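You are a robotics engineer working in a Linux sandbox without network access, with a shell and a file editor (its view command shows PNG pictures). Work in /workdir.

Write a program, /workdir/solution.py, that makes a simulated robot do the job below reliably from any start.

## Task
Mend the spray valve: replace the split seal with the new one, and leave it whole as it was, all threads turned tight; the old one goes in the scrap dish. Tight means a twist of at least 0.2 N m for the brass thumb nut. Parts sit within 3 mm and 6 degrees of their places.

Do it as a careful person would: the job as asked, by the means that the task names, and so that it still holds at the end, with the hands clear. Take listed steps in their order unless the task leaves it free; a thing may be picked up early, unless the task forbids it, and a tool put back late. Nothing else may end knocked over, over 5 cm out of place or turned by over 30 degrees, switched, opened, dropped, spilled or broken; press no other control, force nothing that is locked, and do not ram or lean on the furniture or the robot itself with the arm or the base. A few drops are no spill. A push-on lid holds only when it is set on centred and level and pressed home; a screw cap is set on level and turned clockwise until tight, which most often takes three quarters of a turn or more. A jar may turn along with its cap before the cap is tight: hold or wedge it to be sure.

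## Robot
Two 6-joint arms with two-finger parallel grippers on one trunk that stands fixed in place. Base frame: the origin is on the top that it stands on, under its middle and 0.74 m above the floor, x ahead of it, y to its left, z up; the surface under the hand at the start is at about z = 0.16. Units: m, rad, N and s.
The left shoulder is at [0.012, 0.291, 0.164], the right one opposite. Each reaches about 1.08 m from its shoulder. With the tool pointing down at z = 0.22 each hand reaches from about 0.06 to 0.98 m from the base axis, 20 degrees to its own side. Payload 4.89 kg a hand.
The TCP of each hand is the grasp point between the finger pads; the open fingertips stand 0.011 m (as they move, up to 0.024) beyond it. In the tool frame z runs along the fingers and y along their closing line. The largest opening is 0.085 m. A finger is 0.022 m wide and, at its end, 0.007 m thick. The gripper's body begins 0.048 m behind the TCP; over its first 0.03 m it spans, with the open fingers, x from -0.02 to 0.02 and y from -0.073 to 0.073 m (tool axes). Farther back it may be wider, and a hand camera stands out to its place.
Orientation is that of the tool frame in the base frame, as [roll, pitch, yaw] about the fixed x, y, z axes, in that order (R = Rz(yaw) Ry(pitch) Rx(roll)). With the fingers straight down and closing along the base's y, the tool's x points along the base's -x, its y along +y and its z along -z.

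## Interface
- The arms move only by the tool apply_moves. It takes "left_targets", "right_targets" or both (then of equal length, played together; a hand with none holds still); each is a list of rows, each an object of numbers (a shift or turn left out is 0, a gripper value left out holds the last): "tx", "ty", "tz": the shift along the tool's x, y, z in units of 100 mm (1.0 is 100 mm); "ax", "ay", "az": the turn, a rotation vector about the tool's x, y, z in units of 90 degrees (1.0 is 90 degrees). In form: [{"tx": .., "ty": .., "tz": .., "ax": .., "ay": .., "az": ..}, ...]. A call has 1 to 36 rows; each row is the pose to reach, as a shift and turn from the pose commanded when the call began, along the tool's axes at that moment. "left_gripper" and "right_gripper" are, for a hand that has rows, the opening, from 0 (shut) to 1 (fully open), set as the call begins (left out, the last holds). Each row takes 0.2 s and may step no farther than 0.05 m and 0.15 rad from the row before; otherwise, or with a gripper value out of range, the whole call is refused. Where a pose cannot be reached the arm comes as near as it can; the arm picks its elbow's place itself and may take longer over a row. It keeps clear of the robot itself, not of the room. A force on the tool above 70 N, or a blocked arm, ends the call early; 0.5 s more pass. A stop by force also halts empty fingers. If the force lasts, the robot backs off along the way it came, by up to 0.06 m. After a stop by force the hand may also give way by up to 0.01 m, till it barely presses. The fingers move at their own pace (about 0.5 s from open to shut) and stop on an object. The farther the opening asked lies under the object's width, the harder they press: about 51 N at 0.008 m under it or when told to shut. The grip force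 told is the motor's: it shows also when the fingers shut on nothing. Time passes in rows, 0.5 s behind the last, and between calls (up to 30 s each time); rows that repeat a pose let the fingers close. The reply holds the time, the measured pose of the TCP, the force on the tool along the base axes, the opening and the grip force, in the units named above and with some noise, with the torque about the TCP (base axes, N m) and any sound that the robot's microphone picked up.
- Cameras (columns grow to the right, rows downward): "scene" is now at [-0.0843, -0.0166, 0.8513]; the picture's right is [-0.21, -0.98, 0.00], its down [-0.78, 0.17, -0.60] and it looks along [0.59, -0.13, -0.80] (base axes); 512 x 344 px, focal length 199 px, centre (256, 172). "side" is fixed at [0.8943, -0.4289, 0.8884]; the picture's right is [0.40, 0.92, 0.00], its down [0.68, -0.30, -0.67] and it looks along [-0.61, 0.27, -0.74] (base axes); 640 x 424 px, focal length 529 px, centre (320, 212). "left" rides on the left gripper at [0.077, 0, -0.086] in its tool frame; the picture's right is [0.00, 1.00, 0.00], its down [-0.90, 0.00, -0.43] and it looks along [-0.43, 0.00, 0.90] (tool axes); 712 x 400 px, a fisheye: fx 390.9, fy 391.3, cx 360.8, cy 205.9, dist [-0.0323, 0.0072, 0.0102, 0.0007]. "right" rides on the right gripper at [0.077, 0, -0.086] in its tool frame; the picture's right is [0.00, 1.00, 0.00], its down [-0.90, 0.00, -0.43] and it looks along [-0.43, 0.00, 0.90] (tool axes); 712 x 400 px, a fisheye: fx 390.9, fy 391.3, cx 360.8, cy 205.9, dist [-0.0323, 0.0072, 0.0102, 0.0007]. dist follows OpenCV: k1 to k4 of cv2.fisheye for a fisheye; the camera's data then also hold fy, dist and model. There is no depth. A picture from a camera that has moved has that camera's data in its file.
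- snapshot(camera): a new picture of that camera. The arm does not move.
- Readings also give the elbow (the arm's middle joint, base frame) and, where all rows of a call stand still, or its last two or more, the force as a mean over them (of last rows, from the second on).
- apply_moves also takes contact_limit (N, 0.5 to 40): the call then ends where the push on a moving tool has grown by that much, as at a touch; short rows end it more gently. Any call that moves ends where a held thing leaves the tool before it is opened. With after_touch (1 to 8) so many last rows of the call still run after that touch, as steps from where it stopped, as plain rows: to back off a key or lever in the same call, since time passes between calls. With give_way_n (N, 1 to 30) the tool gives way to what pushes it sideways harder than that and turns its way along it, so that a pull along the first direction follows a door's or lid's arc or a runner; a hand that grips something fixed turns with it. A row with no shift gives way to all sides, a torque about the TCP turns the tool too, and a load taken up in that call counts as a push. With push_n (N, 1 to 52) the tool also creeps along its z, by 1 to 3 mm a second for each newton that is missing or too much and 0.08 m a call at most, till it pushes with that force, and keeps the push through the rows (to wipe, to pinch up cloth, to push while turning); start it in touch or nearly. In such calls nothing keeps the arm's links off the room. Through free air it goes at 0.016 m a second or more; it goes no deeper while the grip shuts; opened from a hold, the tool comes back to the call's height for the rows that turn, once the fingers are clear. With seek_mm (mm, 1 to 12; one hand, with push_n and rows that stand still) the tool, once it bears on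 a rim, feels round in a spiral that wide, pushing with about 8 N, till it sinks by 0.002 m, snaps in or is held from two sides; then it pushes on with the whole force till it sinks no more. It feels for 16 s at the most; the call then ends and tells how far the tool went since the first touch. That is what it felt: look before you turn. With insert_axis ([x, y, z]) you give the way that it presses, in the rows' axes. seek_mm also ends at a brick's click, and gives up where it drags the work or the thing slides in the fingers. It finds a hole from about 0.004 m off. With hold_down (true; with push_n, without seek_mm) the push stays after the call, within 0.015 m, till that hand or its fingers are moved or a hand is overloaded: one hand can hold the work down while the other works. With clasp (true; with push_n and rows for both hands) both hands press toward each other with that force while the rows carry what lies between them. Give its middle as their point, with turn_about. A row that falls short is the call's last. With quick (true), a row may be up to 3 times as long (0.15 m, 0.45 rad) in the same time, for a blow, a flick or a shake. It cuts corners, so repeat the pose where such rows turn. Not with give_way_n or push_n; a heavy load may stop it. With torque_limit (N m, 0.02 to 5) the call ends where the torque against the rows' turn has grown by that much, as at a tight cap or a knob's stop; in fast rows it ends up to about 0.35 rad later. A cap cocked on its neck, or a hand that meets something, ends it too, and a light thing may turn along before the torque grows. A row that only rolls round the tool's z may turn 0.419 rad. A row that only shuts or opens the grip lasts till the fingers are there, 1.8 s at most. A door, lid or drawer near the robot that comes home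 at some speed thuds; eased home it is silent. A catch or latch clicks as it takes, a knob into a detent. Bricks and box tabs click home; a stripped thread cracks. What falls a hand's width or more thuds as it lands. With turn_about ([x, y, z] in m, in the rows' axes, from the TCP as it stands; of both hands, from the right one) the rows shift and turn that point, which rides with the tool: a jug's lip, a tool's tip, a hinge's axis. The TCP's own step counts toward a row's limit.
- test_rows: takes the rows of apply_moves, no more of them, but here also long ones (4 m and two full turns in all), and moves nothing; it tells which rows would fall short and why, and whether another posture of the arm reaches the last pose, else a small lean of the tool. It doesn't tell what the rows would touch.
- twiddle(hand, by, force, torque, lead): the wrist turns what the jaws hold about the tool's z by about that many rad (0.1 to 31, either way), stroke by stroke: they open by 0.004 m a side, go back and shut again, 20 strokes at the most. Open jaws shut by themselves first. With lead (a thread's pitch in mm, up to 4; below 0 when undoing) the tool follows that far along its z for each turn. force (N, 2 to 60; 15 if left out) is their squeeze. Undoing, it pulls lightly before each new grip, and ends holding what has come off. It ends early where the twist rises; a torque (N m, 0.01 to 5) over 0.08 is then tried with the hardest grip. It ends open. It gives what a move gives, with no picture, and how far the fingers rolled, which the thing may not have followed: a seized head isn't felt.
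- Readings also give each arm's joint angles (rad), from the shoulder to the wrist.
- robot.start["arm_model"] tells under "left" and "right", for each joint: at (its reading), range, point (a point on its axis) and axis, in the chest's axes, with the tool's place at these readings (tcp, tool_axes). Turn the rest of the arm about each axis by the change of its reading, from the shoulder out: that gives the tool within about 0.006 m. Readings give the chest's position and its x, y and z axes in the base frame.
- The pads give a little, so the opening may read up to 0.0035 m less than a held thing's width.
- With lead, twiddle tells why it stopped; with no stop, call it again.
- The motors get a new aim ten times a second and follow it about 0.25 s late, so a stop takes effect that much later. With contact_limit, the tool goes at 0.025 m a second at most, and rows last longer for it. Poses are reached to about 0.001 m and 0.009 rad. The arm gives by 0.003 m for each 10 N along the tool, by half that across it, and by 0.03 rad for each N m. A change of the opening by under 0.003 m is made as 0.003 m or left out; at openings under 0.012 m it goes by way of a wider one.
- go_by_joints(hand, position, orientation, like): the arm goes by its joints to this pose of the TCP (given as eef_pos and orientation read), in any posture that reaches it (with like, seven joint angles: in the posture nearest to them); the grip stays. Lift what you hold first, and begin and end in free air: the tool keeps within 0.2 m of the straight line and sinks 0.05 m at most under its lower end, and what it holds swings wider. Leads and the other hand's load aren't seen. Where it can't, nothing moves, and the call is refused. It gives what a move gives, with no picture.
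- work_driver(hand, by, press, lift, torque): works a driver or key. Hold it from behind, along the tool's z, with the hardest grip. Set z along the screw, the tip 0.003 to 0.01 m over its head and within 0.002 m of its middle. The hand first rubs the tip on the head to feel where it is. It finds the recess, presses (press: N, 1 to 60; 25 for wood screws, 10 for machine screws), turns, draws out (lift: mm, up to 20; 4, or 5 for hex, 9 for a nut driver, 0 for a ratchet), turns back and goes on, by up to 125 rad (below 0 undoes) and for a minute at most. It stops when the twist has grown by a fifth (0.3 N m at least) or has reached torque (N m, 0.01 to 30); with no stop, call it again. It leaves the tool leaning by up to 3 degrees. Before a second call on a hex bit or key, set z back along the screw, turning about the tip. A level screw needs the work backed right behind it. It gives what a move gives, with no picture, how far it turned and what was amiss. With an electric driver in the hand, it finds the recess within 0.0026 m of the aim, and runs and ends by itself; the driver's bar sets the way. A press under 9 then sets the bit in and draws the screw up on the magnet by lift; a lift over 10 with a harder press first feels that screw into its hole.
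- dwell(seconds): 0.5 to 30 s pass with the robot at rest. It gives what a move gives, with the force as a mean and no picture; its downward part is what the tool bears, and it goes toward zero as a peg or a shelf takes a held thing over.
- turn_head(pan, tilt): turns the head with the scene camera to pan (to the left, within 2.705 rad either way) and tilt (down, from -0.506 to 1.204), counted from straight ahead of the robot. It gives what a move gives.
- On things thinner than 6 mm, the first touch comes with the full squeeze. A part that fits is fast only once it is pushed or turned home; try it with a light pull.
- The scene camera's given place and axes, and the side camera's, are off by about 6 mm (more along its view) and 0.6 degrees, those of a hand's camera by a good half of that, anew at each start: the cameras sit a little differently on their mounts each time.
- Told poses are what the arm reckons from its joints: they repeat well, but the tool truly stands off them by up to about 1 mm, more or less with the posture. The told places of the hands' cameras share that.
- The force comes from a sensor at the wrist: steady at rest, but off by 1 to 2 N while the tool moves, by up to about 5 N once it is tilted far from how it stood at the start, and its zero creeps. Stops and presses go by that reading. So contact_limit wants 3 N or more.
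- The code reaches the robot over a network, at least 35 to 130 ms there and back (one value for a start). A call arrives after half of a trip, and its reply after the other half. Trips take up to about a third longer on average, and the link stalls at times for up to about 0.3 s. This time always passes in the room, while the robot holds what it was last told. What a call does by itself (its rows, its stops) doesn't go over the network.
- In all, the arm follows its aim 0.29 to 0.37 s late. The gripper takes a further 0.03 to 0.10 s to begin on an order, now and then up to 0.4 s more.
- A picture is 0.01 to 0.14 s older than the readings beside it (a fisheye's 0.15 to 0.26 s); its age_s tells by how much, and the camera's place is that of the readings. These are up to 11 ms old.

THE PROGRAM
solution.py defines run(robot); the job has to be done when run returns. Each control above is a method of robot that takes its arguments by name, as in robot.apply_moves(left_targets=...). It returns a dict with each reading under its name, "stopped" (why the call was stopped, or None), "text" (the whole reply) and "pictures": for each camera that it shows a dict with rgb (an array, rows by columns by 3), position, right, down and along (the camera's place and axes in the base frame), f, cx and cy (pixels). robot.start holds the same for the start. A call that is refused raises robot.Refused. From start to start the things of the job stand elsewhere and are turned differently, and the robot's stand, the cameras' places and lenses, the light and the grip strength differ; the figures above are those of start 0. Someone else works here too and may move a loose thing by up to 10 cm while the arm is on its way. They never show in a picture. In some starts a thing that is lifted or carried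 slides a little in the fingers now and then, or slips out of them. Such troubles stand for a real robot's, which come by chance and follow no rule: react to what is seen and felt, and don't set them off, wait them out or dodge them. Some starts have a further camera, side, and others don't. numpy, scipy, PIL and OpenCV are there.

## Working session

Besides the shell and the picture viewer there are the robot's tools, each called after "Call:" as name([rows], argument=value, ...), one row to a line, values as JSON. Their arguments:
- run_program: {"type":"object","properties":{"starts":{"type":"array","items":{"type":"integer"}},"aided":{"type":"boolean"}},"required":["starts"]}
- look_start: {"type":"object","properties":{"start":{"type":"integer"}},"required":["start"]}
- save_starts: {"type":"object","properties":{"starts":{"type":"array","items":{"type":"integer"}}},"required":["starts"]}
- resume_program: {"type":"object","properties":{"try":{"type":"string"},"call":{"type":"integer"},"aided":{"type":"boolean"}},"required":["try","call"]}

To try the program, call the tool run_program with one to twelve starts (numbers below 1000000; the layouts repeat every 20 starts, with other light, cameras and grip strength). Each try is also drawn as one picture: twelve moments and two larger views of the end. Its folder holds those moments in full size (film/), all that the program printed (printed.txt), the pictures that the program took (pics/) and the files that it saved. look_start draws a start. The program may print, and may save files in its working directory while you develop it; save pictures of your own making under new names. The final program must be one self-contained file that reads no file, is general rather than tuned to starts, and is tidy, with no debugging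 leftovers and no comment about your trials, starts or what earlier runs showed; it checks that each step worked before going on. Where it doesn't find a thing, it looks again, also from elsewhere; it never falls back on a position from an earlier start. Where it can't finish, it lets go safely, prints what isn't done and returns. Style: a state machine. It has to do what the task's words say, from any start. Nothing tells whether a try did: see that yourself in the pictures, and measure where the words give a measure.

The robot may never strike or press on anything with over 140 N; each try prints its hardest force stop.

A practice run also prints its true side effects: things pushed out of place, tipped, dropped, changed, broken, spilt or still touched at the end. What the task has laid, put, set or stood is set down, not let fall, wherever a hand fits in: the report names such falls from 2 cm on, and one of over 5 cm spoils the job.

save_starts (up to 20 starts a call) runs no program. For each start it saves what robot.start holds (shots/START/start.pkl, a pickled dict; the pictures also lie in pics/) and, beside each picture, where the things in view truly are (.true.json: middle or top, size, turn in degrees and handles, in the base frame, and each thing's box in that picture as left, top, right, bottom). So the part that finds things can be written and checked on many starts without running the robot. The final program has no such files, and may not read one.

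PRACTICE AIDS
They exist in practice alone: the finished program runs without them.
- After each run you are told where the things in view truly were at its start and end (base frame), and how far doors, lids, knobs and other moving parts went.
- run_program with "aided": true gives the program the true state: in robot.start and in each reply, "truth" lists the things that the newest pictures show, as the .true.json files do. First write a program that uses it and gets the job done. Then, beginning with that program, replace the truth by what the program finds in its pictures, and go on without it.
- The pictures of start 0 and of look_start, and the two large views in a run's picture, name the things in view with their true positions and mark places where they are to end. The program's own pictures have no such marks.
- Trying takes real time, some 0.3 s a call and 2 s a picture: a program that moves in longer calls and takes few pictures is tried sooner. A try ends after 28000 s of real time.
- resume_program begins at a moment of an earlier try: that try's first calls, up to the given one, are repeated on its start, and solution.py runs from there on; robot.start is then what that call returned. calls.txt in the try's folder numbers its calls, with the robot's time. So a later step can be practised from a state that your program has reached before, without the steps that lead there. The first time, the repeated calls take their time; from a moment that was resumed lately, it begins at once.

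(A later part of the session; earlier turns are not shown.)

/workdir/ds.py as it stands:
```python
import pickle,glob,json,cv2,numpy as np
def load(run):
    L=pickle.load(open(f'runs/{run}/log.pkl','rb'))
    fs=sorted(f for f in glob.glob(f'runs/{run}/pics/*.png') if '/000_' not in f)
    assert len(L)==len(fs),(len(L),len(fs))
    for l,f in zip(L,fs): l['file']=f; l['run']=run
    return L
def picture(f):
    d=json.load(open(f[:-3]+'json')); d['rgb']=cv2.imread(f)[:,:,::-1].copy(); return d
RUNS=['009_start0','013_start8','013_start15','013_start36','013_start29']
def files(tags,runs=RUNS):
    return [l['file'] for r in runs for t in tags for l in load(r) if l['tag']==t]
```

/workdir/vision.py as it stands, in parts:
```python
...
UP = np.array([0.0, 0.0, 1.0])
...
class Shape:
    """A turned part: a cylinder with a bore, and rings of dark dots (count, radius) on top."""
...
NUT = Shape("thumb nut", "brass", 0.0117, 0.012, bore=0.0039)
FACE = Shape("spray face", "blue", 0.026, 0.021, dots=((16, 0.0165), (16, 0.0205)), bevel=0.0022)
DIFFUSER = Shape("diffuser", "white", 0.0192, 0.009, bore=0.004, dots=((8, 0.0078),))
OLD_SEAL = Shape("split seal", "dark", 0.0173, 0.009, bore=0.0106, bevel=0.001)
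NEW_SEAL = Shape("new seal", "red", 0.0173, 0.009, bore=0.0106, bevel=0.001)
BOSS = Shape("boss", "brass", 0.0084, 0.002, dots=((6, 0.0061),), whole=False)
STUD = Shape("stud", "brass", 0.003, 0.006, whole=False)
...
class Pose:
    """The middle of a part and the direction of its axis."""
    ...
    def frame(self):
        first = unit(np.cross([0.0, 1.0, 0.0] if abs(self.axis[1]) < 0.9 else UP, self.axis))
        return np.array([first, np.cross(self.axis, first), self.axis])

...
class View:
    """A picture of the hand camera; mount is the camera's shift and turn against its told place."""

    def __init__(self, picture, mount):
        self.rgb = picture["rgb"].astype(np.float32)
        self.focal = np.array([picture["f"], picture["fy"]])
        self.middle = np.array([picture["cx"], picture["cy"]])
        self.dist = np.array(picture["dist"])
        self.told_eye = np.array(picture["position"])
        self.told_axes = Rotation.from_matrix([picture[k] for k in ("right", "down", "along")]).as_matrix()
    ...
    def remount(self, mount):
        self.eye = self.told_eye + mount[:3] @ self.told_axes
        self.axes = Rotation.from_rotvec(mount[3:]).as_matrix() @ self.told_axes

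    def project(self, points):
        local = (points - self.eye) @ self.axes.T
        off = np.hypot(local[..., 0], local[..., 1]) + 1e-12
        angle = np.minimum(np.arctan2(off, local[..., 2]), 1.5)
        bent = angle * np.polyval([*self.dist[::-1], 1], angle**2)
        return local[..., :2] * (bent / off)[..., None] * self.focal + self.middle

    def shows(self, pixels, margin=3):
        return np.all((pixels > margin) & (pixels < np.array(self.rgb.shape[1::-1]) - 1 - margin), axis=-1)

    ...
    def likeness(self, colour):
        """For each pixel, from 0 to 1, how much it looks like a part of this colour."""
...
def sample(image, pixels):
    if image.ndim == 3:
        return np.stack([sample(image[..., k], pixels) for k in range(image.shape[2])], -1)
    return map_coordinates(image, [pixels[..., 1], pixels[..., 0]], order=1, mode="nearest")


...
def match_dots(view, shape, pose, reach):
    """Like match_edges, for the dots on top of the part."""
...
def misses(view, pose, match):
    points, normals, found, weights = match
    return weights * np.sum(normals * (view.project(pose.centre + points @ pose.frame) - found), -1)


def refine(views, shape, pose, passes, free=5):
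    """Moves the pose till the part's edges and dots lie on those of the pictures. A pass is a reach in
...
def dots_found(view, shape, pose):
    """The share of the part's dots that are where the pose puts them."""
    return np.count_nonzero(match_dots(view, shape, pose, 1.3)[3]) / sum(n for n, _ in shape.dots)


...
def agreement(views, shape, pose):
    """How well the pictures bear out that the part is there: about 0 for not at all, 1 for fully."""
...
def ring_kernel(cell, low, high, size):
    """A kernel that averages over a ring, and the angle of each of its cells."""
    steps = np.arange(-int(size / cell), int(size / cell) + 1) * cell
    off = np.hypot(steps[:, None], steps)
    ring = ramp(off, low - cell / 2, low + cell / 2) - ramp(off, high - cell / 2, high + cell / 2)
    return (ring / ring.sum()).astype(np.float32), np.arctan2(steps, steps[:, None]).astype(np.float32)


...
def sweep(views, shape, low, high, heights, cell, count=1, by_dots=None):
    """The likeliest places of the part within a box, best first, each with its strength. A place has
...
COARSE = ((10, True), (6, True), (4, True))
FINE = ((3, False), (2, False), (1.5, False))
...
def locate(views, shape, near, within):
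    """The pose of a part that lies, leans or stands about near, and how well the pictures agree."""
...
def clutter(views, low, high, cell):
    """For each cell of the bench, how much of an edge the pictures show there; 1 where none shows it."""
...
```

View /workdir/v/a.png

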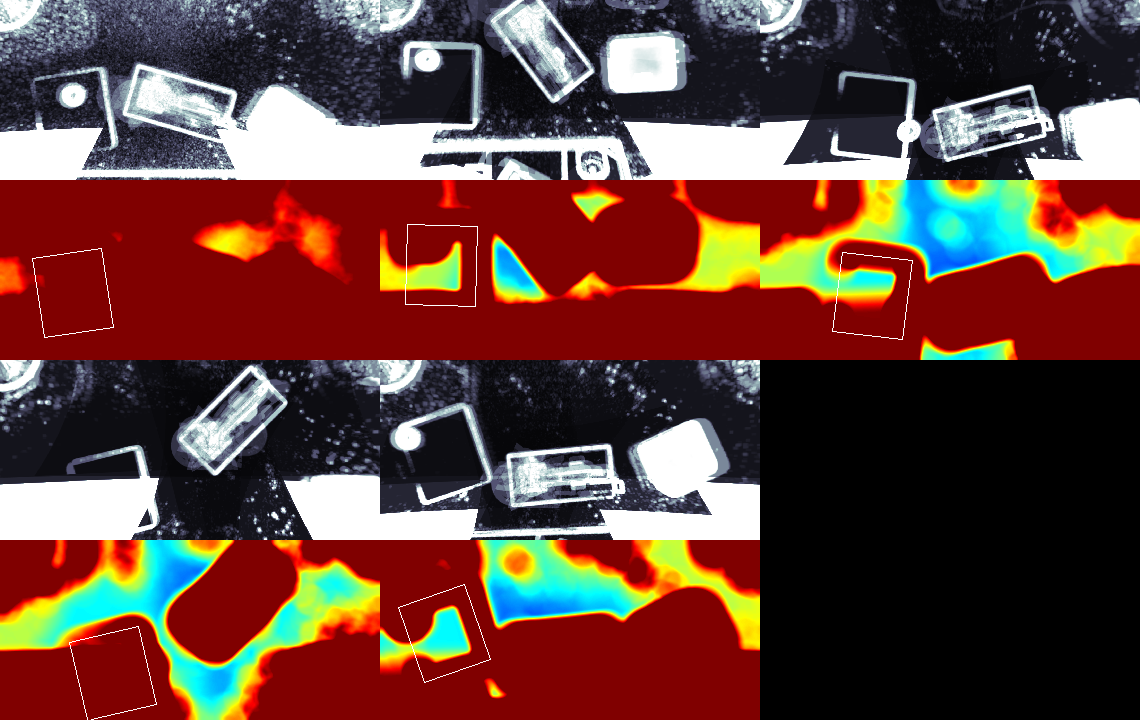

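View /workdir/v/b.png

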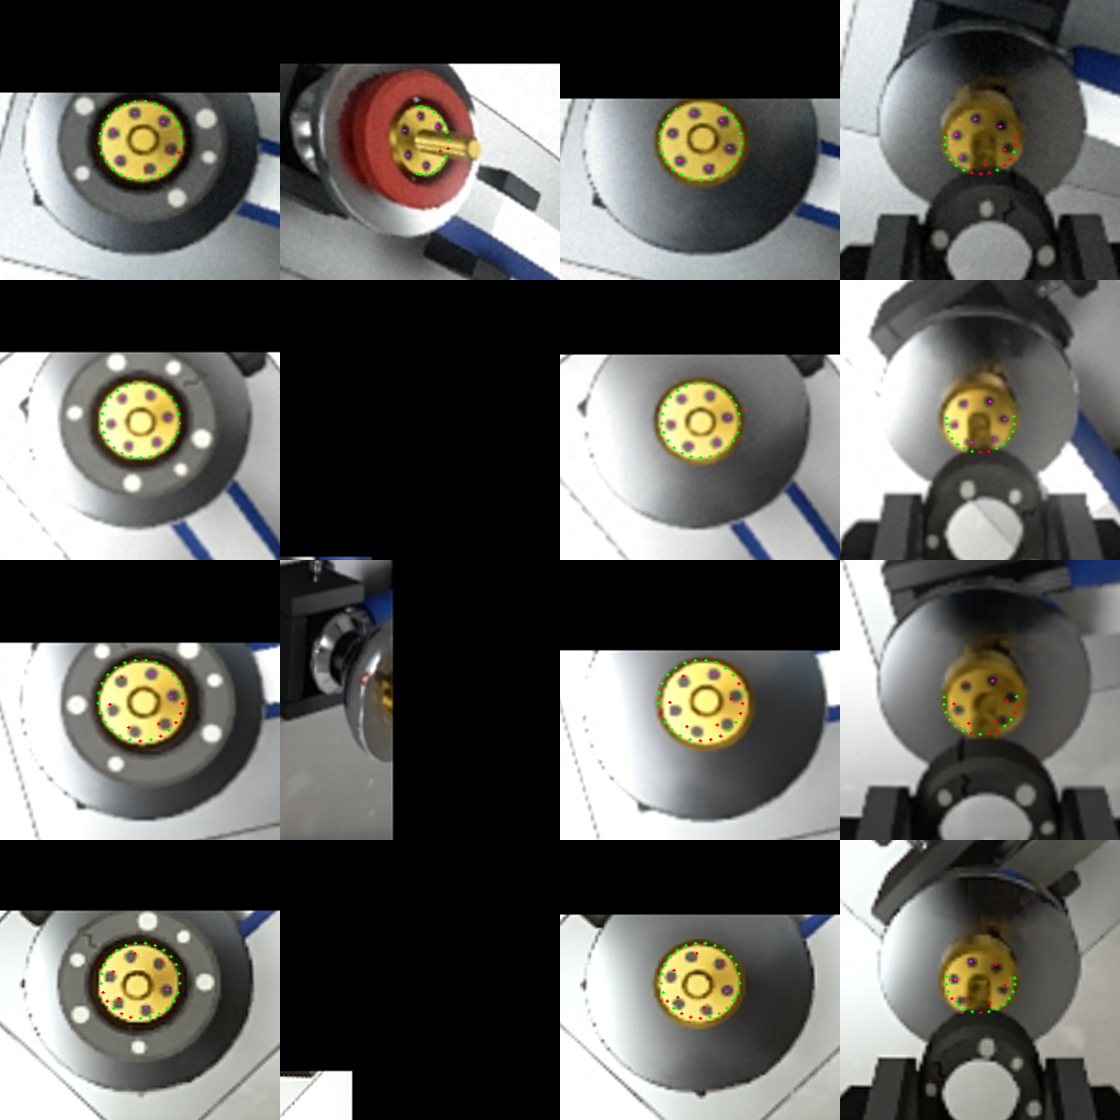

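```bash
cd /workdir; python3 - <<'E'
s=open('vision.py').read()
s=s.replace('''        self.eye = self.told_eye + mount[:3] @ self.told_axes
        self.axes = Rotation.from_rotvec(mount[3:]).as_matrix() @ self.told_axes''','''        self.eye = self.told_eye + mount[:3] @ self.told_axes - [*mount[6:], 0]
        self.axes = Rotation.from_rotvec(mount[3:6]).as_matrix() @ self.told_axes''')
s=s.replace('''"""A picture of the hand camera; mount is the camera's shift and turn against its told place."""''','''"""A picture of the hand camera. mount corrects the camera's told place: a shift and a turn in its
    own axes, and the level offset between the places told for it and for the tool."""''')
s+='''

def calibrate(views, tools, near):
    """Finds the camera's mount from pictures of the dots on the seated spray face, taken with the tool
    at the given places and turns. Gives None if the pictures don't agree."""
    rows = np.concatenate([np.hstack([turn.as_matrix()[:2, :2], np.eye(2)]) for _, turn in tools])
    told = np.concatenate([(view.told_eye - at)[:2] for view, (at, _) in zip(views, tools)])
    offset = np.linalg.lstsq(rows, told, rcond=None)[0][2:]
    usual = np.array([0.005, 0.005, 0.005, 0.006, 0.006, 0.006])

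    def apply(values):
        mount = np.concatenate([values[:6] * usual, offset])
        for view in views:
            view.remount(mount)
        return mount, Pose(near + [*values[6:] * 0.005, 0], UP)

    def errors(values, matches):
        pose = apply(values)[1]
        return np.concatenate([misses(v, pose, m) for v, m in zip(views, matches)] + [values[:6]])

    poses, values = [face_by_dots(view, near)[0] for view in views], np.zeros(8)
    for loss in ("soft_l1", "cauchy", "cauchy"):
        matches = [match_dots(view, FACE, pose, 2.5) for view, pose in zip(views, poses)]
        values = least_squares(errors, values, args=(matches,), loss=loss).x
        mount, pose = apply(values)
        poses = [pose] * len(views)
    shares = [np.count_nonzero(match_dots(view, FACE, pose, 2.5)[3]) / 32 for view in views]
    return (mount, pose) if min(shares) > 0.4 else None


def face_by_dots(view, near):
    """The upright spray face from its dots in one picture, and the share of them found."""
    heights = near[2] + np.arange(-0.018, 0.019, 0.002)
    (centre, _), = sweep([view], FACE, near[:2] - 0.025, near[:2] + 0.025, heights, 0.0005, by_dots=True)
    pose = refine([view], FACE, Pose(centre, UP), FINE, 3)
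    return pose, dots_found(view, FACE, pose)
'''
open('vision.py','w').write(s)
E
cat > arm.py <<'E'


DOWN = Rotation.from_euler("xyz", [np.pi, 0.0, np.pi])
FULL_OPENING = 0.085
TOUCH = 4.0


class Setback(Exception):
    """A step did not work out; the job goes on by looking again."""


def attitude(yaw, lean=0.0):
    """The tool pointing down, turned by yaw and leaning about its closing line, away from its camera."""
    return Rotation.from_euler("ZY", [yaw, lean]) * DOWN


def heading(angle):
    return np.array([np.cos(angle), np.sin(angle), 0.0])


def finger_reach(opening):
    """How far the fingertips stand beyond the TCP; they swing forward as they close."""
    return np.sqrt(0.0571**2 - (0.03706 - (FULL_OPENING - opening) / 2) ** 2) - 0.03246


class Arm:
    """Moves one arm to poses in the base frame, and keeps track of what it was last told."""

    def __init__(self, robot, side):
        self.robot, self.side, self.reply = robot, side, robot.start
        self.base = np.array(robot.start["arm_model"][side]["point"][0][:2])
        self.adopt()

    def read(self, name):
        return np.array(self.reply[f"{self.side}_{name}"])

    @property
    def measured(self):
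        return self.read("eef_pos"), Rotation.from_euler("xyz", self.read("orientation"))

    @property
    def wrist(self):
        return self.read("joint angles")[-1] * (1 if self.side == "left" else -1)

    def adopt(self):
        """Takes the measured pose as the commanded one, as the robot does after a stop."""
        self.pos, self.frame = self.measured
        yaw, self.lean, _ = (self.frame * DOWN.inv()).as_euler("ZYX")
        about = self.wrist - self.read("joint angles")[0] * (1 if self.side == "left" else -1)
        self.yaw = about + (yaw - about + np.pi) % (2 * np.pi) - np.pi
        if abs(self.lean) < 0.02:
            self.lean = 0.0
        self.astray = True

    def send(self, poses, opening=None, roll=False, **limits):
        """One call through the poses (place, yaw, lean). Tells whether the last one was reached."""
        back, rows = self.frame.inv(), []
        for pos, yaw, lean in poses:
            turn = [0, 0, self.yaw - yaw] if roll else (back * attitude(yaw, lean)).as_rotvec()
            values = [*back.apply(pos - self.pos) * 10, *np.array(turn) / (np.pi / 2)]
            rows.append(dict(zip(("tx", "ty", "tz", "ax", "ay", "az"), map(float, values))))
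        order = {f"{self.side}_targets": rows}
        if opening is not None:
            order[f"{self.side}_gripper"] = float(np.clip(opening / FULL_OPENING, 0, 1))
        self.reply = self.robot.apply_moves(**order, **limits)
        if self.reply["stopped"] or self.fell_short or "push_n" in limits:
            self.adopt()
            return False
        self.pos, self.yaw, self.lean = poses[-1]
        self.frame, self.astray = attitude(self.yaw, self.lean), False
        return True

    @property
    def fell_short(self):
        return any("out of reach" in name for name in self.reply)

    @property
    def touched(self):
        return "force on the tool changed" in (self.reply["stopped"] or "")

    def move(self, pos=None, yaw=None, lean=None, step=0.04, turn=0.41, rest=0, **options):
        """Goes straight to a pose in rows of at most step and turn. Tells whether it got there."""
        start = np.array([*self.pos, self.yaw, self.lean])
        end = np.array([*(self.pos if pos is None else pos), self.yaw if yaw is None else yaw,
                        self.lean if lean is None else lean])
        way = end - start
        roll = bool(np.hypot(*way[:2]) < 1e-6 and abs(way[2]) < 0.002 and abs(way[3]) > 0.15
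                    and end[4] == start[4] == 0)
        if roll and self.astray and not self.send([(self.pos, self.yaw, self.lean)]):
            return False
        count = max(np.linalg.norm(way[:3]) / step, np.sum(abs(way[3:])) / (turn if roll else min(turn, 0.13)), 1)
        shares = np.linspace(0, 1, int(np.ceil(count)) + 1)[1:]
        poses = [(p[:3], p[3], p[4]) for p in start + way * shares[:, None]]
        poses += poses[-1:] * rest
        size = 36 if roll or not way[3] else 22
        return all(self.send(poses[k: k + size], roll=roll, **options) for k in range(0, len(poses), size))

    def go(self, *args, **options):
        if not self.move(*args, **options):
            raise Setback(self.reply["stopped"] or "the pose is out of reach")

    def grip(self, opening):
        self.move(opening=opening)

    def rise(self, z, **options):
        self.go([*self.pos[:2], max(z, self.pos[2])], **options)

    def lower(self, z):
        """Goes straight down to z or to a touch, and tells whether it was a touch."""
        if self.move([*self.pos[:2], z], step=0.005, contact_limit=TOUCH):
            return False
        if not self.touched:
            raise Setback(self.reply["stopped"] or "the pose is out of reach")
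        return True

    def swing(self, angle, radius, z):
        """Swings the hand round the arm's own base, as by its first joint alone."""
        out = self.pos[:2] - self.base
        now, size, yaw = np.arctan2(out[1], out[0]), np.linalg.norm(out), self.yaw
        shares = np.linspace(0, 1, int(abs(angle - now) * max(size, radius) / 0.04) + 3)[1:]
        poses = [([*self.base, z] + (size + (radius - size) * s) * heading(now + (angle - now) * s),
                  yaw + (angle - now) * s, 0.0) for s in shares]
        return all(self.send(poses[k: k + 20]) for k in range(0, len(poses), 20))
E
cat > job.py <<'E'


class Goal(Enum):
    ASIDE = "lay aside"
    DISH = "scrap"
    VALVE = "fit"


class State(Enum):
    STOW = auto()
    SURVEY = auto()
    FIND = auto()
    GRASP = auto()
    UNSCREW = auto()
    LAY = auto()
    FIT = auto()
    SCREW = auto()
    RECOVER = auto()
    FINISH = auto()


@dataclass(frozen=True)
class Handling:
    seat: float  # height of the part's middle on the valve
    width: float  # opening of the fingers when they hold it
    squeeze: float  # opening to ask for
    past: float  # how far the fingertips go past its middle


HANDLING = {
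    NUT: Handling(0.117, 0.025, 0.012, 0.004),
    FACE: Handling(0.1005, 0.051, 0.047, 0.005),
    DIFFUSER: Handling(0.1035, 0.038, 0.034, 0.0028),
    OLD_SEAL: Handling(0.0945, 0.025, 0.025, 0.003),
    NEW_SEAL: Handling(0.0945, 0.029, 0.029, 0.003),
}
STEPS = (
    (NUT, Goal.ASIDE), (FACE, Goal.ASIDE), (DIFFUSER, Goal.ASIDE), (OLD_SEAL, Goal.DISH),
    (NEW_SEAL, Goal.VALVE), (DIFFUSER, Goal.VALVE), (FACE, Goal.VALVE), (NUT, Goal.VALVE), (OLD_SEAL, Goal.DISH),
)
SOFT = (OLD_SEAL, NEW_SEAL)
DISH = Shape("scrap dish", "brass", 0.056, 0.025)

BOSS_Z, STUD_Z, STUD_TOP, LOOSE_NUT_Z = 0.0968, 0.1142, 0.119, 0.123
PITCH, STROKE = 0.001, 5.4
STROKE_RISE = PITCH * STROKE / (2 * np.pi)
TIGHT = 0.2
SAFE_Z, CLEAR_Z = 0.165, 0.40
LEAN_RANGE = (-0.78, 1.05)
BENCH = (np.array([0.03, -0.55]), np.array([0.52, 0.45]))
PARKING = (np.array([0.12, -0.36]), np.array([0.37, 0.28]))
SURE, LIKELY = 0.6, 0.4
TRIES = 10


def level_distance(a, b):
    return float(np.linalg.norm(a[:2] - b[:2]))


def half_depth(shape, tilt):
    """How far a part that is tilted so much reaches below its middle."""
    return shape.radius * abs(np.sin(tilt)) + shape.height / 2 * abs(np.cos(tilt))


def open_for(shape):
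    return 2 * shape.radius + 0.017


def hand_balls(opening):
    """The open hand as balls (x, y, z, radius) in the tool's axes."""
    side, tip = opening / 2, finger_reach(opening)
    finger = [(x, side + 0.004, tip - 0.004, 0.004) for x in (-0.007, 0.007)]
    finger += [(0, side + 0.012, -0.015, 0.012), (0, 0.053, -0.055, 0.02)]
    body = [(0, 0, -0.11, 0.045), (0, 0, -0.2, 0.05), (0, 0, -0.28, 0.07), (0.077, 0, -0.1, 0.035)]
    return np.array(finger + [(x, -y, z, r) for x, y, z, r in finger] + body)


class Mender:
    """The job as a state machine. Each step is find, grasp, lay or fit, and find again to check it."""

    def __init__(self, robot):
        self.robot = robot
        self.arm, self.idle_arm = Arm(robot, "left"), Arm(robot, "right")
        self.mount = np.zeros(8)
        self.valve = self.handle = self.dish = self.bench_clutter = None
        self.where = {}
        self.stack = [OLD_SEAL, DIFFUSER, FACE, NUT]
        self.threaded, self.tight = True, False
        self.held = self.landmark = None
        self.step, self.tries, self.tried = 0, 0, []

    @property
    def part(self):
        return STEPS[self.step][0]

    @property
    def goal(self):
        return STEPS[self.step][1]

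    def run(self):
        state = State.STOW
        while state is not State.FINISH:
            try:
                state = getattr(self, state.name.lower())()
            except (Setback, self.robot.Refused) as trouble:
                print(f"{state.name.lower()} ({self.part.name}): {trouble}")
                self.tries += 1
                state = State.RECOVER if self.tries < TRIES else State.FINISH
        self.finish()

    # ---- states

    def stow(self):
        """Swings the right arm out of the way; the left one does the whole job."""
        for arm in (self.idle_arm, self.arm):
            arm.go([*arm.pos[:2], CLEAR_Z], lean=0.0, opening=FULL_OPENING)
        self.idle_arm.swing(-2.25, 0.53, CLEAR_Z)
        return State.SURVEY

    def survey(self):
        """Finds the valve, the dish and the new seal, and calibrates the hand camera on the valve."""
        views = self.overview(thorough=self.tries > 0)
        for near, _ in sweep(views, FACE, *BENCH, [HANDLING[FACE].seat], 0.004, count=3):
            close = self.calibrate_at(near)
            if close:
                break
        else:
            raise Setback("the valve is not seen")
        for view in views:
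            view.remount(self.mount)
        self.bench_clutter = clutter(views + close, *PARKING, 0.002)
        self.find_handle(views + close)
        self.dish = sweep(views, DISH, *BENCH, [0.015], 0.004)[0][0]
        self.where[NEW_SEAL] = Pose(sweep(views, NEW_SEAL, *BENCH, [0.005, 0.0125], 0.002)[0][0], UP)
        return State.FIND

    def find(self):
        """Looks where the part of this step is, and decides what it needs."""
        pose = self.where[self.part] = self.sight(self.part)
        if self.fulfilled(pose):
            if self.goal is Goal.VALVE:
                self.stack.append(self.part)
            self.step, self.tries, self.tried = self.step + 1, 0, []
            return State.FIND if self.step < len(STEPS) else State.FINISH
        if self.part is NUT and self.threaded:
            return State.UNSCREW
        if self.part is NUT and self.goal is Goal.VALVE and level_distance(pose.centre, self.valve) < 0.003 \
                and pose.centre[2] > STUD_TOP - 0.004 and pose.tilt < 0.2:
            return State.SCREW
        return State.GRASP

    def grasp(self):
        """Takes the part across its diameter, as it lies, and lifts it."""
        part, pose, arm = self.part, self.where[self.part], self.arm
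        pos, yaw, lean, then_lean = self.plan_grasp(part, pose)
        self.tried.append((pose.centre, yaw))
        self.descend_around(pos, yaw, lean, open_for(part))
        if part in self.stack:
            self.stack.remove(part)
        arm.grip(HANDLING[part].squeeze)
        if not self.holds():
            self.landmark = None
            raise Setback("the fingers closed on nothing")
        self.tried.pop()
        self.take(pose)
        if not arm.move(arm.pos + 0.035 * UP, step=0.005, contact_limit=2 * TOUCH):
            if arm.touched:
                self.let_go()
            raise Setback("it did not come up")
        arm.rise(SAFE_Z + 0.025 * abs(then_lean))
        if abs(then_lean - lean) > 0.01:
            arm.go(lean=then_lean)
        return self.carry_state()

    def unscrew(self):
        """Undoes the nut stroke by stroke until a light pull lifts it."""
        arm, pose = self.arm, self.where[NUT]
        first, last = self.at_nut(pose)
        needed = np.ceil((LOOSE_NUT_Z - pose.centre[2]) / STROKE_RISE)
        pos = arm.pos
        for stroke in range(1, int(needed) + 7):
            arm.go(pos, arm.yaw, opening=0.034)
            arm.go(yaw=first)
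            self.grip_nut()
            arm.go(pos + STROKE_RISE * UP, last)
            if stroke > needed and arm.move(arm.pos + 0.006 * UP, step=0.0005, contact_limit=TOUCH):
                self.threaded, self.tight = False, False
                if NUT in self.stack:
                    self.stack.remove(NUT)
                self.where[NUT] = Pose(np.array([*self.valve[:2], LOOSE_NUT_Z]), UP)
                self.take(Pose(self.where[NUT].centre + (0.006 + STROKE_RISE) * UP, UP))
                arm.rise(SAFE_Z, step=0.02)
                return self.carry_state()
        raise Setback("the nut does not come off")

    def lay(self):
        """Sets the held part down, in the dish if it is scrap and else on a free spot of the bench."""
        part, arm = self.part, self.arm
        if self.goal is Goal.DISH:
            spot, yaw = self.sight_dish(), 0.0
        else:
            spot, yaw = self.plan_parking(part)
        turn = attitude(yaw, arm.lean)
        offset, axis = turn.apply(self.held.centre), turn.apply(self.held.axis)
        bottom = offset[2] - half_depth(part, np.arccos(np.clip(axis[2], -1, 1)))
        arm.go([*(spot[:2] - offset[:2]), arm.pos[2]], yaw)
        self.check_hold()
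        if not arm.lower(-bottom - 0.006) or arm.pos[2] + bottom > 0.025:
            self.tried.append((spot, None))
            raise Setback("it did not come to rest on the bench")
        self.where[part] = Pose(arm.pos + offset, axis)
        self.let_go()
        return State.FIND

    def fit(self):
        """Measures the held part and the stud in one picture, and lowers the one over the other."""
        part, arm = self.part, self.arm
        view = self.sight_stud()
        self.check_hold()
        slant = self.measure_held(view)
        if slant is None:
            return State.LAY
        offset = attitude(arm.yaw, -slant).apply(self.held.centre)
        seat = (LOOSE_NUT_Z if part is NUT else HANDLING[part].seat) - offset[2]
        arm.go([*(self.valve[:2] - offset[:2]), arm.pos[2]], lean=-slant)
        arm.go([*arm.pos[:2], STUD_TOP + part.height / 2 + 0.007 - offset[2]], rest=1)
        arm.lower(seat - 0.004)
        if arm.pos[2] > seat + 0.004 and part not in SOFT:
            arm.move(rest=2, push_n=8, seek_mm=3)
        self.check_hold()
        if arm.pos[2] > seat + (0.012 if part in SOFT else 0.005):
            raise Setback("it does not go over the stud")
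        self.where[part] = Pose(arm.pos + offset, UP)
        self.let_go()
        return State.FIND

    def screw(self):
        """Runs the nut down the stud and turns it tight."""
        arm = self.arm
        last, first = self.at_nut(self.where[NUT])
        pos, self.threaded = arm.pos, True
        for _ in range(11):
            arm.go(pos + STROKE_RISE * UP, arm.yaw, opening=0.034)
            arm.go(yaw=first)
            self.grip_nut()
            if not arm.move(pos, last, torque_limit=0.15):
                break
        else:
            raise Setback("the thread does not take")
        for limit in (0.32, 0.32, 0.28, 0.25):
            arm.go(pos, arm.yaw, opening=0.034)
            arm.go(yaw=first)
            zero = arm.read("wrist_torque")[2]
            self.grip_nut()
            stopped = not arm.move(yaw=first - 3.5, turn=0.1, torque_limit=limit)
            twist = arm.read("wrist_torque")[2] - zero
            print(f"twist {twist:.2f} N m")
            if stopped and twist > 1.15 * TIGHT:
                self.tight = True
                self.where[NUT] = Pose(np.array([*self.valve[:2], HANDLING[NUT].seat]), UP)
                self.let_go()
                return State.FIND
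        raise Setback("the nut does not get tight")

    def recover(self):
        """Gets the hand back up after a setback, with the part if it still has it."""
        if self.held is not None and self.holds():
            self.arm.rise(SAFE_Z + 0.025 * abs(self.arm.lean), step=0.01)
            return self.carry_state()
        self.let_go(self.held is None)
        return State.FIND if self.dish is not None else State.STOW

    def finish(self):
        """Sets down whatever is still held, takes the hand away and tells what is left undone."""
        for action in (self.lay, self.let_go) if self.held is not None and self.holds() else (self.let_go,):
            try:
                action()
            except (Setback, self.robot.Refused) as trouble:
                print(f"finish: {trouble}")
        self.arm.move([*self.arm.pos[:2], 0.3], lean=0.0)
        left = [f"{goal.value} the {part.name}" for part, goal in STEPS[self.step: -1] or STEPS[self.step:]]
        print("Not done: " + ", ".join(left) if left else "The valve is mended and the split seal is in the dish.")

    # ---- looking

    def look(self, pos=None, yaw=None, lean=0.0, **options):
        self.arm.go(pos, yaw, lean, rest=1, **options)
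        return View(self.robot.snapshot(camera="left")["pictures"]["left"], self.mount)

    def overview(self, thorough):
        """Pictures of the whole bench; the thorough ones are nearer and from more sides."""
        if thorough:
            poses = [([0.33, y, 0.25], 0.6) for y in (0.27, 0.07, -0.13, -0.33)]
            poses += [([0.33, y, 0.25], 0.1) for y in (-0.33, -0.13, 0.07, 0.27)]
        else:
            poses = [([0.37, y, 0.32], 0.44) for y in (0.17, -0.07, -0.31)]
        self.arm.rise(poses[0][0][2])
        return [self.look(pos, 0.0, lean) for pos, lean in poses]

    def calibrate_at(self, near):
        """Calibrates the camera on the spray face, if that is near; gives the pictures taken."""
        self.mount = np.zeros(8)
        views, tools = [self.look([*near[:2], 0.23], 0.0)], [self.arm.measured]
        pose, share = face_by_dots(views[0], near)
        if share < 0.4:
            return None
        near = np.array([*pose.centre[:2], near[2]])
        for yaw in (1.4, 0.0, -1.4, -2.8):
            views.append(self.look([*near[:2], 0.15], yaw))
            tools.append(self.arm.measured)
        found = calibrate(views, tools, near)
        if found is None:
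            return None
        self.mount, self.valve = found[0], found[1].centre
        self.where[NUT] = self.seated(NUT)
        return views

    def find_handle(self, views):
        """The way that the valve's blue handle points from its head."""
        angles = np.linspace(-np.pi, np.pi, 72, endpoint=False)
        points = np.array([[[*self.valve[:2], 0.02] + r * heading(a) for r in np.arange(0.05, 0.12, 0.01)] for a in angles])
        blue = [sample(v.likeness("blue"), v.project(points)) * v.shows(v.project(points)) for v in views]
        self.handle = heading(angles[np.mean(blue, axis=(0, 2)).argmax()])

    def seated(self, part):
        return Pose(np.array([*self.valve[:2], HANDLING[part].seat]), UP)

    def two_views(self, near):
        """Two pictures of a place from above, from different sides."""
        pos = np.array([*near[:2], max(SAFE_Z, near[2] + 0.05)])
        self.arm.rise(pos[2])
        pairs = [(a, a + b) for a in np.arange(-1.3, 1.4, 0.325) for b in (-1.3, 1.3) if abs(a + b) < 1.4]
        yaws = min(pairs, key=lambda pair: 0.05 * abs(pair[0] - self.arm.yaw) + sum(
            self.crowding(pos, yaw, 0.0, FULL_OPENING) + 0.05 * yaw**2 for yaw in pair))
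        return [self.look(pos, yaw) for yaw in yaws]

    def examine(self, shape, near, within=0.02):
        """The pose of a part that should be near a place, and how well the pictures bear it out."""
        try:
            pose, mark = locate(self.two_views(near), shape, near, within)
        except Setback:
            return None, 0.0
        if shape is not FACE and pose.axis[2] < 0:
            pose = Pose(pose.centre, -pose.axis)
        return pose, mark

    def sight(self, part):
        """Finds a part: first where it was last, then all over the bench."""
        self.arm.grip(open_for(part))
        if part in self.stack:
            self.sight_valve()
            return self.seated(part)
        last = self.where[part].centre
        best = self.examine(part, last)
        if best[1] < SURE and part is OLD_SEAL and self.on_valve(last) and self.landmark:
            self.sight_valve()
            return self.seated(part)
        if best[1] < SURE:
            places = sweep(self.overview(thorough=True), part, *BENCH, np.arange(0.005, 0.135, 0.008), 0.002, count=10)
            places = [p for p, strength in places if strength > 0.08 and (p[2] < 0.04 or level_distance(p, self.valve) < 0.17)]
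            for place in places[:4]:
                best = max(best, self.examine(part, place), key=lambda found: found[1])
                if best[1] >= SURE:
                    break
        if best[1] < LIKELY:
            raise Setback("it is not seen")
        self.landmark = (part, best[0])
        return best[0]

    def top_of_valve(self):
        """What shows best on the valve as it is now, and its height."""
        for part in (FACE, DIFFUSER):
            if part in self.stack:
                return part, HANDLING[part].seat
        return BOSS, BOSS_Z

    def track_valve(self, views, near, within):
        """Measures the valve's axis in the pictures. Tells whether it showed."""
        shape, z = self.top_of_valve()
        (centre, _), = sweep(views, shape, near[:2] - within, near[:2] + within, [z], 0.0005, by_dots=True)
        pose = refine(views, shape, Pose(centre, UP), FINE, 2)
        if np.mean([dots_found(view, shape, pose) for view in views]) < 0.45:
            return False
        if level_distance(pose.centre, self.valve) > 0.01:
            self.valve = pose.centre
            self.find_handle(views)
        self.valve, self.landmark = pose.centre, (shape, pose)
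        return True

    def sight_valve(self):
        """Finds the valve again: first where it was, then all over the bench."""
        if self.track_valve(self.two_views(self.valve), self.valve, 0.03):
            return
        shape, z = self.top_of_valve()
        for near, _ in sweep(self.overview(thorough=True), shape, *BENCH, [z], 0.002, count=3):
            if self.track_valve(self.two_views(near), near, 0.03):
                return
        raise Setback("the valve is not seen")

    def sight_stud(self):
        """Measures where the stud is, from beside the valve so that the held part doesn't hide it."""
        for _ in range(2):
            yaw = min(np.arange(-1.2, 1.3, 0.3), key=lambda y: 0.1 * abs(y) + self.crowding(
                np.array([*self.valve[:2], 0.12]), y, 0.0, FULL_OPENING, beside_valve=False))
            view = self.look([*self.valve[:2], SAFE_Z] + 0.035 * heading(yaw), yaw)
            if self.track_valve([view], self.valve, 0.012):
                if self.landmark[0] is not BOSS:
                    guess = Pose(np.array([*self.valve[:2], STUD_Z]), UP)
                    stud = refine([view], STUD, guess, ((4, True),) + FINE, 2)
                    if level_distance(stud.centre, self.valve) < 0.0012:
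                        self.valve = stud.centre
                return view
            self.check_hold()
            self.sight_valve()
        raise Setback("the stud is not seen")

    def sight_dish(self):
        """Finds the dish again: first where it was, then all over the bench."""
        for _ in range(3):
            view = self.look([*self.dish[:2], 0.2] + 0.03 * heading(0.0), 0.0, self.arm.lean)
            (near, strength), = sweep([view], DISH, self.dish[:2] - 0.12, self.dish[:2] + 0.12, [0.015], 0.002)
            if strength < 0.3:
                lean = self.arm.lean
                near = sweep(self.overview(thorough=False), DISH, *BENCH, [0.015], 0.004)[0][0]
                self.arm.go(lean=lean)
            moved, self.dish = level_distance(near, self.dish), near
            if strength > 0.5 and moved < 0.015:
                return near
        raise Setback("the dish is not seen")

    def measure_held(self, view):
        """Measures how the part sits in the fingers. Gives its slant there, or None if it needs a new grip."""
        at, turn = self.arm.measured
        guess = Pose(at + turn.apply(self.held.centre), UP)
        if self.part in SOFT:
            pose = refine([view], self.part, guess, COARSE, 2)
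            self.held = Pose(turn.inv().apply(pose.centre - at), self.held.axis)
            return 0.0 if level_distance(pose.centre, guess.centre) < 0.008 else None
        pose, mark = fit([view], self.part, guess, 3)
        tilted = fit([view], self.part, pose) if mark > LIKELY else locate([view], self.part, guess.centre, 0.012)
        slant = float(np.arctan2(tilted[0].axis @ heading(self.arm.yaw), tilted[0].axis[2]))
        if abs(slant) < 0.09 and mark > LIKELY:
            slant = 0.0
        else:
            pose, mark = tilted
        if mark < 0.3:
            return None
        self.held = Pose(turn.inv().apply(pose.centre - at), turn.inv().apply(pose.axis))
        return slant if abs(slant) < 0.3 else None

    # ---- judging and planning

    def on_valve(self, point):
        return level_distance(point, self.valve) < 0.035 and point[2] > 0.08

    def fulfilled(self, pose):
        """Whether the part of this step is where the step wants it."""
        part, centre = self.part, pose.centre
        if self.goal is Goal.ASIDE:
            others = [(s, p) for s, p in self.where.items() if s is not part and s not in self.stack]
            apart = all(level_distance(centre, p.centre) > part.radius + s.radius for s, p in others)
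            return apart and centre[2] < 0.04 and level_distance(centre, self.valve) > 0.06
        if self.goal is Goal.DISH:
            return centre[2] < 0.025 and level_distance(centre, self.dish) < 0.03
        off = centre - self.seated(part).centre
        return np.hypot(*off[:2]) < 0.003 and abs(off[2]) < 0.0022 and pose.tilt < 0.1 and (part is not NUT or self.tight)

    def obstacles(self, beside_valve):
        """What the hand has to keep clear of, as upright cylinders (x, y, radius, top)."""
        things = [(*self.arm.base, 0.12, 1.0), (*self.idle_arm.base, 0.12, 1.0), (0.0, 0.0, 0.07, 1.0), (0.0, 0.0, 9.0, -0.01)]
        if beside_valve:
            things += [(*self.valve[:2], 0.028, 0.125), (*self.valve[:2], 0.042, 0.055)]
            things += [(*(self.valve + r * self.handle)[:2], 0.018, 0.05) for r in (0.06, 0.09, 0.12, 0.15)]
        things += [(*pose.centre[:2], shape.radius, pose.centre[2] + half_depth(shape, pose.tilt))
                   for shape, pose in self.where.items() if shape is not self.part and shape not in self.stack]
        return np.array(things)

    def crowding(self, pos, yaw, lean, opening, beside_valve=True):
        """How much the hand, coming straight down to this pose, would crowd other things; 0 if not."""
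        balls, things = hand_balls(opening), self.obstacles(beside_valve)
        points = pos + attitude(yaw, lean).apply(balls[:, :3])
        aside = np.linalg.norm(points[:, None, :2] - things[:, :2], axis=-1) - things[:, 2]
        above = points[:, 2:] - things[:, 3]
        gaps = np.where((aside > 0) & (above > 0), np.hypot(aside, above), np.maximum(aside, above)) - balls[:, 3:]
        leaflet = max(BENCH[1][0] - 0.15, pos[0] + 0.03) + 0.7 * points[:, 2] - points[:, 0] - balls[:, 3]
        return float(np.sum(np.maximum(1 - np.append(gaps, leaflet) / 0.008, 0)))

    def plan_grasp(self, part, pose):
        """The tool's place, yaw and lean for taking the part, and the lean that then rights it."""
        handling, options = HANDLING[part], []
        upside_down = pose.tilt > np.pi / 2
        if min(pose.tilt, np.pi - pose.tilt) < 0.12:
            yaws, pose = np.arange(-2.88, 1.6, 0.24), Pose(pose.centre, -UP if upside_down else UP)
        else:
            yaws = np.arctan2(pose.axis[1], pose.axis[0]) + np.pi * np.arange(-2, 2)
        for yaw in (y for y in yaws if -3.0 < y < 1.7):
            slant = np.arctan2(pose.axis @ heading(yaw) + 1e-9, pose.axis[2])
            left = 0.0 if abs(slant) < 0.8 else 0.35 if abs(slant) < 1.95 else 1.45
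            righting = slant - np.sign(slant) * left
            for lean in [0.0] if pose.tilt == 0 else [righting, *np.linspace(*LEAN_RANGE, 21)]:
                if not all(LEAN_RANGE[0] <= angle <= LEAN_RANGE[1] for angle in (lean, lean - righting)):
                    continue
                room = (half_depth(part, pose.tilt) - 0.0015 - 0.011 * abs(np.sin(lean))) / np.cos(lean)
                past = handling.past if abs(lean - slant) < 0.1 else min(room, handling.past + 0.002)
                pos = pose.centre + attitude(yaw, lean).apply(UP * (past - finger_reach(handling.width)))
                again = sum(np.cos(yaw - y) ** 4 for place, y in self.tried
                            if y is not None and level_distance(place, pose.centre) < 0.01)
                cost = self.crowding(pos, yaw, lean, open_for(part), not self.on_valve(pose.centre))
                cost += again + 0.1 * abs(yaw) + 0.2 * abs(lean) + 0.5 * abs(lean - righting) + 200 * max(0.002 - past, 0)
                options.append((cost, pos, yaw, lean, lean - righting))
        if not options:
            raise Setback("there is no way to take it")
        return min(options, key=lambda option: option[0])[1:]

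    def plan_parking(self, part):
        """A flat, free spot of the bench near the valve, and the yaw for setting the part down there."""
        rough = cv2.filter2D(self.bench_clutter, -1, ring_kernel(0.002, -0.002, part.radius + 0.012, 0.04)[0])[::5, ::5]
        spots = np.stack(np.meshgrid(*(np.arange(n) * 0.01 for n in rough.shape), indexing="ij"), -1) + PARKING[0]
        taken = [(self.valve, 0.11), (self.dish, 0.12), (self.idle_arm.base, 0.22), (np.zeros(2), 0.17)]
        taken += [(self.valve + r * self.handle, 0.085) for r in (0.06, 0.12)]
        taken += [(pose.centre, 0.075) for shape, pose in self.where.items() if shape is not part]
        taken += [(place, 0.05) for place, yaw in self.tried if yaw is None]
        cost = 5 * rough + np.linalg.norm(spots - self.valve[:2], axis=-1)
        for place, room in taken:
            cost += 30 * np.maximum(room - np.linalg.norm(spots - place[:2], axis=-1), 0)
        options = []
        for index in np.argsort(cost, axis=None)[:60:3]:
            spot = np.array([*spots.reshape(-1, 2)[index], part.height / 2])
            for yaw in np.arange(-2.8, 1.7, 0.4):
                pos = spot - attitude(yaw, self.arm.lean).apply(self.held.centre)
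                options.append((cost.flat[index] + 0.1 * abs(yaw) + self.crowding(pos, yaw, self.arm.lean, open_for(part)), spot, yaw))
        return min(options, key=lambda option: option[0])[1:]

    # ---- handling

    def carry_state(self):
        return State.FIT if self.goal is Goal.VALVE and self.held.axis[2] < -0.99 else State.LAY

    def holds(self):
        return self.arm.read("grip_force") > (0.7 if self.part in SOFT else 6) and self.arm.read("grip_width") > 0.018

    def check_hold(self):
        if not self.holds():
            raise Setback("it is no longer in the fingers")

    def take(self, pose):
        at, turn = self.arm.measured
        self.held = Pose(turn.inv().apply(pose.centre - at), turn.inv().apply(pose.axis))

    def let_go(self, open_fingers=True):
        self.held = None
        if open_fingers:
            self.arm.grip(max(open_for(self.part), self.arm.read("grip_width")) if self.step < len(STEPS) else FULL_OPENING)
        self.arm.rise(SAFE_Z, step=0.025)

    def descend_around(self, pos, yaw, lean, opening):
        """Brings the open fingers down round a part, and makes sure that it is still there."""
        arm = self.arm
        above = max(SAFE_Z + 0.025 * abs(lean), pos[2] + 0.02)
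        arm.rise(above, opening=opening)
        arm.go([*pos[:2], above], yaw, lean)
        if arm.lower(pos[2]):
            if arm.pos[2] > pos[2] + 0.0025:
                raise Setback("something is in the way of the fingers")
            arm.go(arm.pos + 0.002 * UP)
        shape, pose = self.landmark
        view = self.look(lean=arm.lean)
        now = refine([view], shape, pose, ((5, False),) + FINE, 2)
        mark = dots_found(view, shape, now) if shape is BOSS else agreement([view], shape, now)
        if mark < 0.25 or level_distance(now.centre, pose.centre) > 0.003:
            self.tried = self.tried[:-1]
            raise Setback("it has been moved")

    def at_nut(self, pose):
        """Brings the open fingers round the nut on the stud; gives the yaws between which the wrist rolls."""
        handling = HANDLING[NUT]
        z = handling.seat - handling.past + finger_reach(handling.width)
        self.descend_around(np.array([*self.valve[:2], z]), float(np.clip(self.arm.yaw, -1.3, 1.3)), 0.0, open_for(NUT))
        middle = self.arm.yaw - self.arm.wrist
        return middle - STROKE / 2, middle + STROKE / 2

    def grip_nut(self):
        self.arm.grip(0.0)
        if not self.holds():
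            raise Setback("the nut is not between the fingers")


def run(robot):
    Mender(robot).run()
E
cat > dev.py <<'E'


# ---------------- development only
import builtins, pickle, time, traceback
_LOG = open("log.txt", "w"); _PICS = []; _TRUTH = {}; _real_print = builtins.print; _SETBACKS = []
_N = {'thumb nut': 'brass thumb nut', 'spray face': 'spray face', 'diffuser': 'diffuser', 'new seal': 'new seal', 'split seal': 'split seal'}
_M = []
def print(*a):
    t = _M[0].arm.reply.get('t') if _M else 0
    _LOG.write(f"{t} " + " ".join(map(str, a)) + "\n"); _LOG.flush()
    if not str(a[0]).startswith(' '): _SETBACKS.append(" ".join(map(str, a))[:75])
def _mm(v): return "[" + " ".join(f"{x*1000:.1f}" for x in v) + "]"
def _truth(shape):
    t = _TRUTH.get(_N.get(shape.name)); return f"true {_mm(t['centre'])} t{t.get('tilt')}" if t else ""
def _wrap(name, after):
    f = getattr(Mender, name)
    def g(self, *a, **k):
        r = f(self, *a, **k); after(self, r, *a, **k); return r
    setattr(Mender, name, g)
def _state(name):
    f = getattr(Mender, name)
    def g(self):
        print(f" == {name} {STEPS[min(self.step, len(STEPS)-1)][0].name} call {_CALLS[0]}"); return f(self)
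    setattr(Mender, name, g)
for _s in State: _state(_s.name.lower())
_CALLS = [0]
class _Robot:
    def __init__(s, r): s.r = r; s.start = r.start; s.Refused = r.Refused
    def snapshot(s, **k):
        r = s.r.snapshot(**k); _CALLS[0] += 1; T = {t['name']: t for t in r.get('truth', [])}; _TRUTH.update(T); m = _M[0]
        import inspect
        _PICS.append(dict(call=_CALLS[0], tag=[f.function for f in inspect.stack(0)[2:6]], part=STEPS[min(m.step, len(STEPS)-1)][0].name, truth=T, mount=m.mount.copy(), at=m.arm.measured[0], ori=m.arm.read('orientation')))
        pickle.dump(_PICS, open('log.pkl', 'wb')); return r
    def apply_moves(s, **k):
        r = s.r.apply_moves(**k); _CALLS[0] += 1
        extra = {a: b for a, b in r.items() if not a.startswith(('left', 'right', 'chest', 'head', 'truth', 'pictures', 'text', 'stopped', 'stops so')) and a != 't'}
        if r['stopped'] or extra or 'contact_limit' in k or 'torque_limit' in k:
            print(f"      {_CALLS[0]} {_mm(r['left_eef_pos'])} F{r['left_contact_force']} T{r['left_wrist_torque'][2]} w{r['left_grip_width']} g{r['left_grip_force']} q{r['left_joint angles'][6]} {(r['stopped'] or '')[15:50]} {str(extra)[:150] if extra else ''}")
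        return r
_wrap('examine', lambda s, r, shape, near, *a: print(f"   examine {_mm(near)} -> " + (f"{_mm(r[0].centre)} t{np.degrees(r[0].tilt):.0f} mark {r[1]:.2f} " if r[0] else "none ") + _truth(shape) + f" pic {_CALLS[0]}"))
_wrap('track_valve', lambda s, r, *a: print(f"   track {r} {_mm(s.valve)}"))
_wrap('sight_stud', lambda s, r: print(f"   stud {_mm(s.valve)} pic {_CALLS[0]}"))
_wrap('sight_dish', lambda s, r: print(f"   dish {_mm(r)} true {_TRUTH.get('scrap dish', {}).get('centre')}"))
_wrap('measure_held', lambda s, r, v: print(f"   held {_mm(s.held.centre)} slant {r if r is None else round(r, 2)} w{s.arm.read('grip_width')} g{s.arm.read('grip_force')}"))
_wrap('plan_grasp', lambda s, r, *a: print(f"   plan {_mm(r[0])} {np.round(r[1:], 2)}"))
_wrap('plan_parking', lambda s, r, *a: print(f"   park {_mm(r[0])} {r[1]:.2f}"))
_wrap('calibrate_at', lambda s, r, n: print(f"   calib {_mm(n)} {bool(r)} {_mm(s.mount)}"))
_wrap('find_handle', lambda s, r, n: print(f"   handle {np.degrees(np.arctan2(-s.handle[1], -s.handle[0])):.0f} true {_TRUTH.get('clamped spray valve', {}).get('yaw')}"))
def run(robot):
    try:
        m = Mender(_Robot(robot)); _M.append(m); m.run()
    except Exception:
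        print(traceback.format_exc()); _real_print(traceback.format_exc()[-600:])
    _real_print(" | ".join(_SETBACKS)[-900:])
E
cat > build.sh <<'E'
#!/bin/bash
cd /workdir
( cat head.py; sed -n '/^UP = /,$p' vision.py; cat arm.py job.py; [ "$1" = final ] || cat dev.py "${@:2}" ) > solution.py
python3 -m py_compile solution.py && wc -l solution.py
E
cat > head.py <<'E'
"""Mends the spray valve: takes it apart, scraps the split seal, fits the new one and screws it shut."""

from dataclasses import dataclass
from enum import Enum, auto
from functools import cached_property

import cv2
import numpy as np
from scipy.ndimage import map_coordinates
from scipy.optimize import least_squares
from scipy.spatial.transform import Rotation

E
chmod +x build.sh; ./build.sh dev
python3 - <<'E'
import os; os.chdir('/workdir')
from ds import *
src=open('solution.py').read().split('# ---------------- development')[0]; open('core.py','w').write(src)
from core import *
import time
for run in RUNS:
    LL=load(run); O=[View(picture(l['file']),np.zeros(8)) for l in LL if l['tag']=='overview']
    t0=time.time(); c=sweep(O,FACE,*BENCH,[.1005],.004,3); print(run,[(np.round(p[:2],3).tolist(),round(s,2)) for p,s in c],sweep(O,DISH,*BENCH,[.015],.004),sweep(O,NEW_SEAL,*BENCH,[.005,.0125],.002))
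    L=[[l for l in LL if l['tag']=='cal'][i] for i in (4,5,6,7,8)]; V=[View(picture(l['file']),np.zeros(8)) for l in L]
    print('   ',face_by_dots(V[0],c[0][0])[1], end=' ')
    r=calibrate(V,[(l['pos'],Rotation.from_euler('xyz',l['ori'])) for l in L],c[0][0]); print(np.round(r[0]*1e3,1),r[1].centre,round(time.time()-t0,1))
E
```

```text
1181 solution.py
009_start0 [([0.266, -0.11], 0.58), ([0.442, -0.038], 0.14), ([0.43, -0.182], 0.1)] [(array([0.31 , 0.134, 0.015]), 0.5790911912918091)] [(array([ 0.266 , -0.272 ,  0.0125]), 0.6043189167976379)]
    0.84375 [-2.9  0.8  5.1  9.  -3.9 -1.8  0.2  0.6] [ 0.27098331 -0.11532569  0.1005    ] 3.1
013_start8 [([0.126, -0.126], 0.57), ([0.398, -0.146], 0.19), ([0.394, -0.11], 0.11)] [(array([0.206, 0.09 , 0.015]), 0.5713484287261963)] [(array([ 0.198, -0.324,  0.005]), 0.5541002750396729)]
    0.8125 [-2.9 -0.9 -3.7  7.8 -0.   0.2 -0.1 -0.5] [ 0.12722632 -0.1292537   0.1005    ] 2.9
013_start15 [([0.338, -0.014], 0.44), ([0.302, 0.038], 0.12), ([0.378, -0.006], 0.04)] [(array([0.35 , 0.258, 0.015]), 0.5629317164421082)] [(array([ 0.344 , -0.12  ,  0.0125]), 0.5178779363632202)]
    0.84375 [-1.6 -2.8  9.6 -1.   1.1  0.4  0.1  0.8] [ 0.33951212 -0.01791188  0.1005    ] 2.6
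013_start36 [([0.238, -0.002], 0.48), ([0.202, 0.002], 0.09), ([0.262, -0.03], 0.07)] [(array([0.362, 0.238, 0.015]), 0.4779437780380249)] [(array([ 0.362 , -0.162 ,  0.0125]), 0.8121092319488525)]
    0.84375 [  0.7  -1.3  -2.1   2.6 -14.7  -1.    0.7  -0.2] [0.23929838 0.00632271 0.1005    ] 2.6
013_start29 [([0.314, -0.114], 0.57), ([0.462, -0.054], 0.14), ([0.294, -0.05], 0.1)] [(array([0.282, 0.154, 0.015]), 0.6085346341133118)] [(array([ 0.236, -0.366,  0.005]), 0.6883522868156433)]
    0.84375 [-0.  -1.4 -4.6  4.5 -8.7 -1.4 -0.1 -0.7] [ 0.31606649 -0.11449275  0.1005    ] 2.5
```

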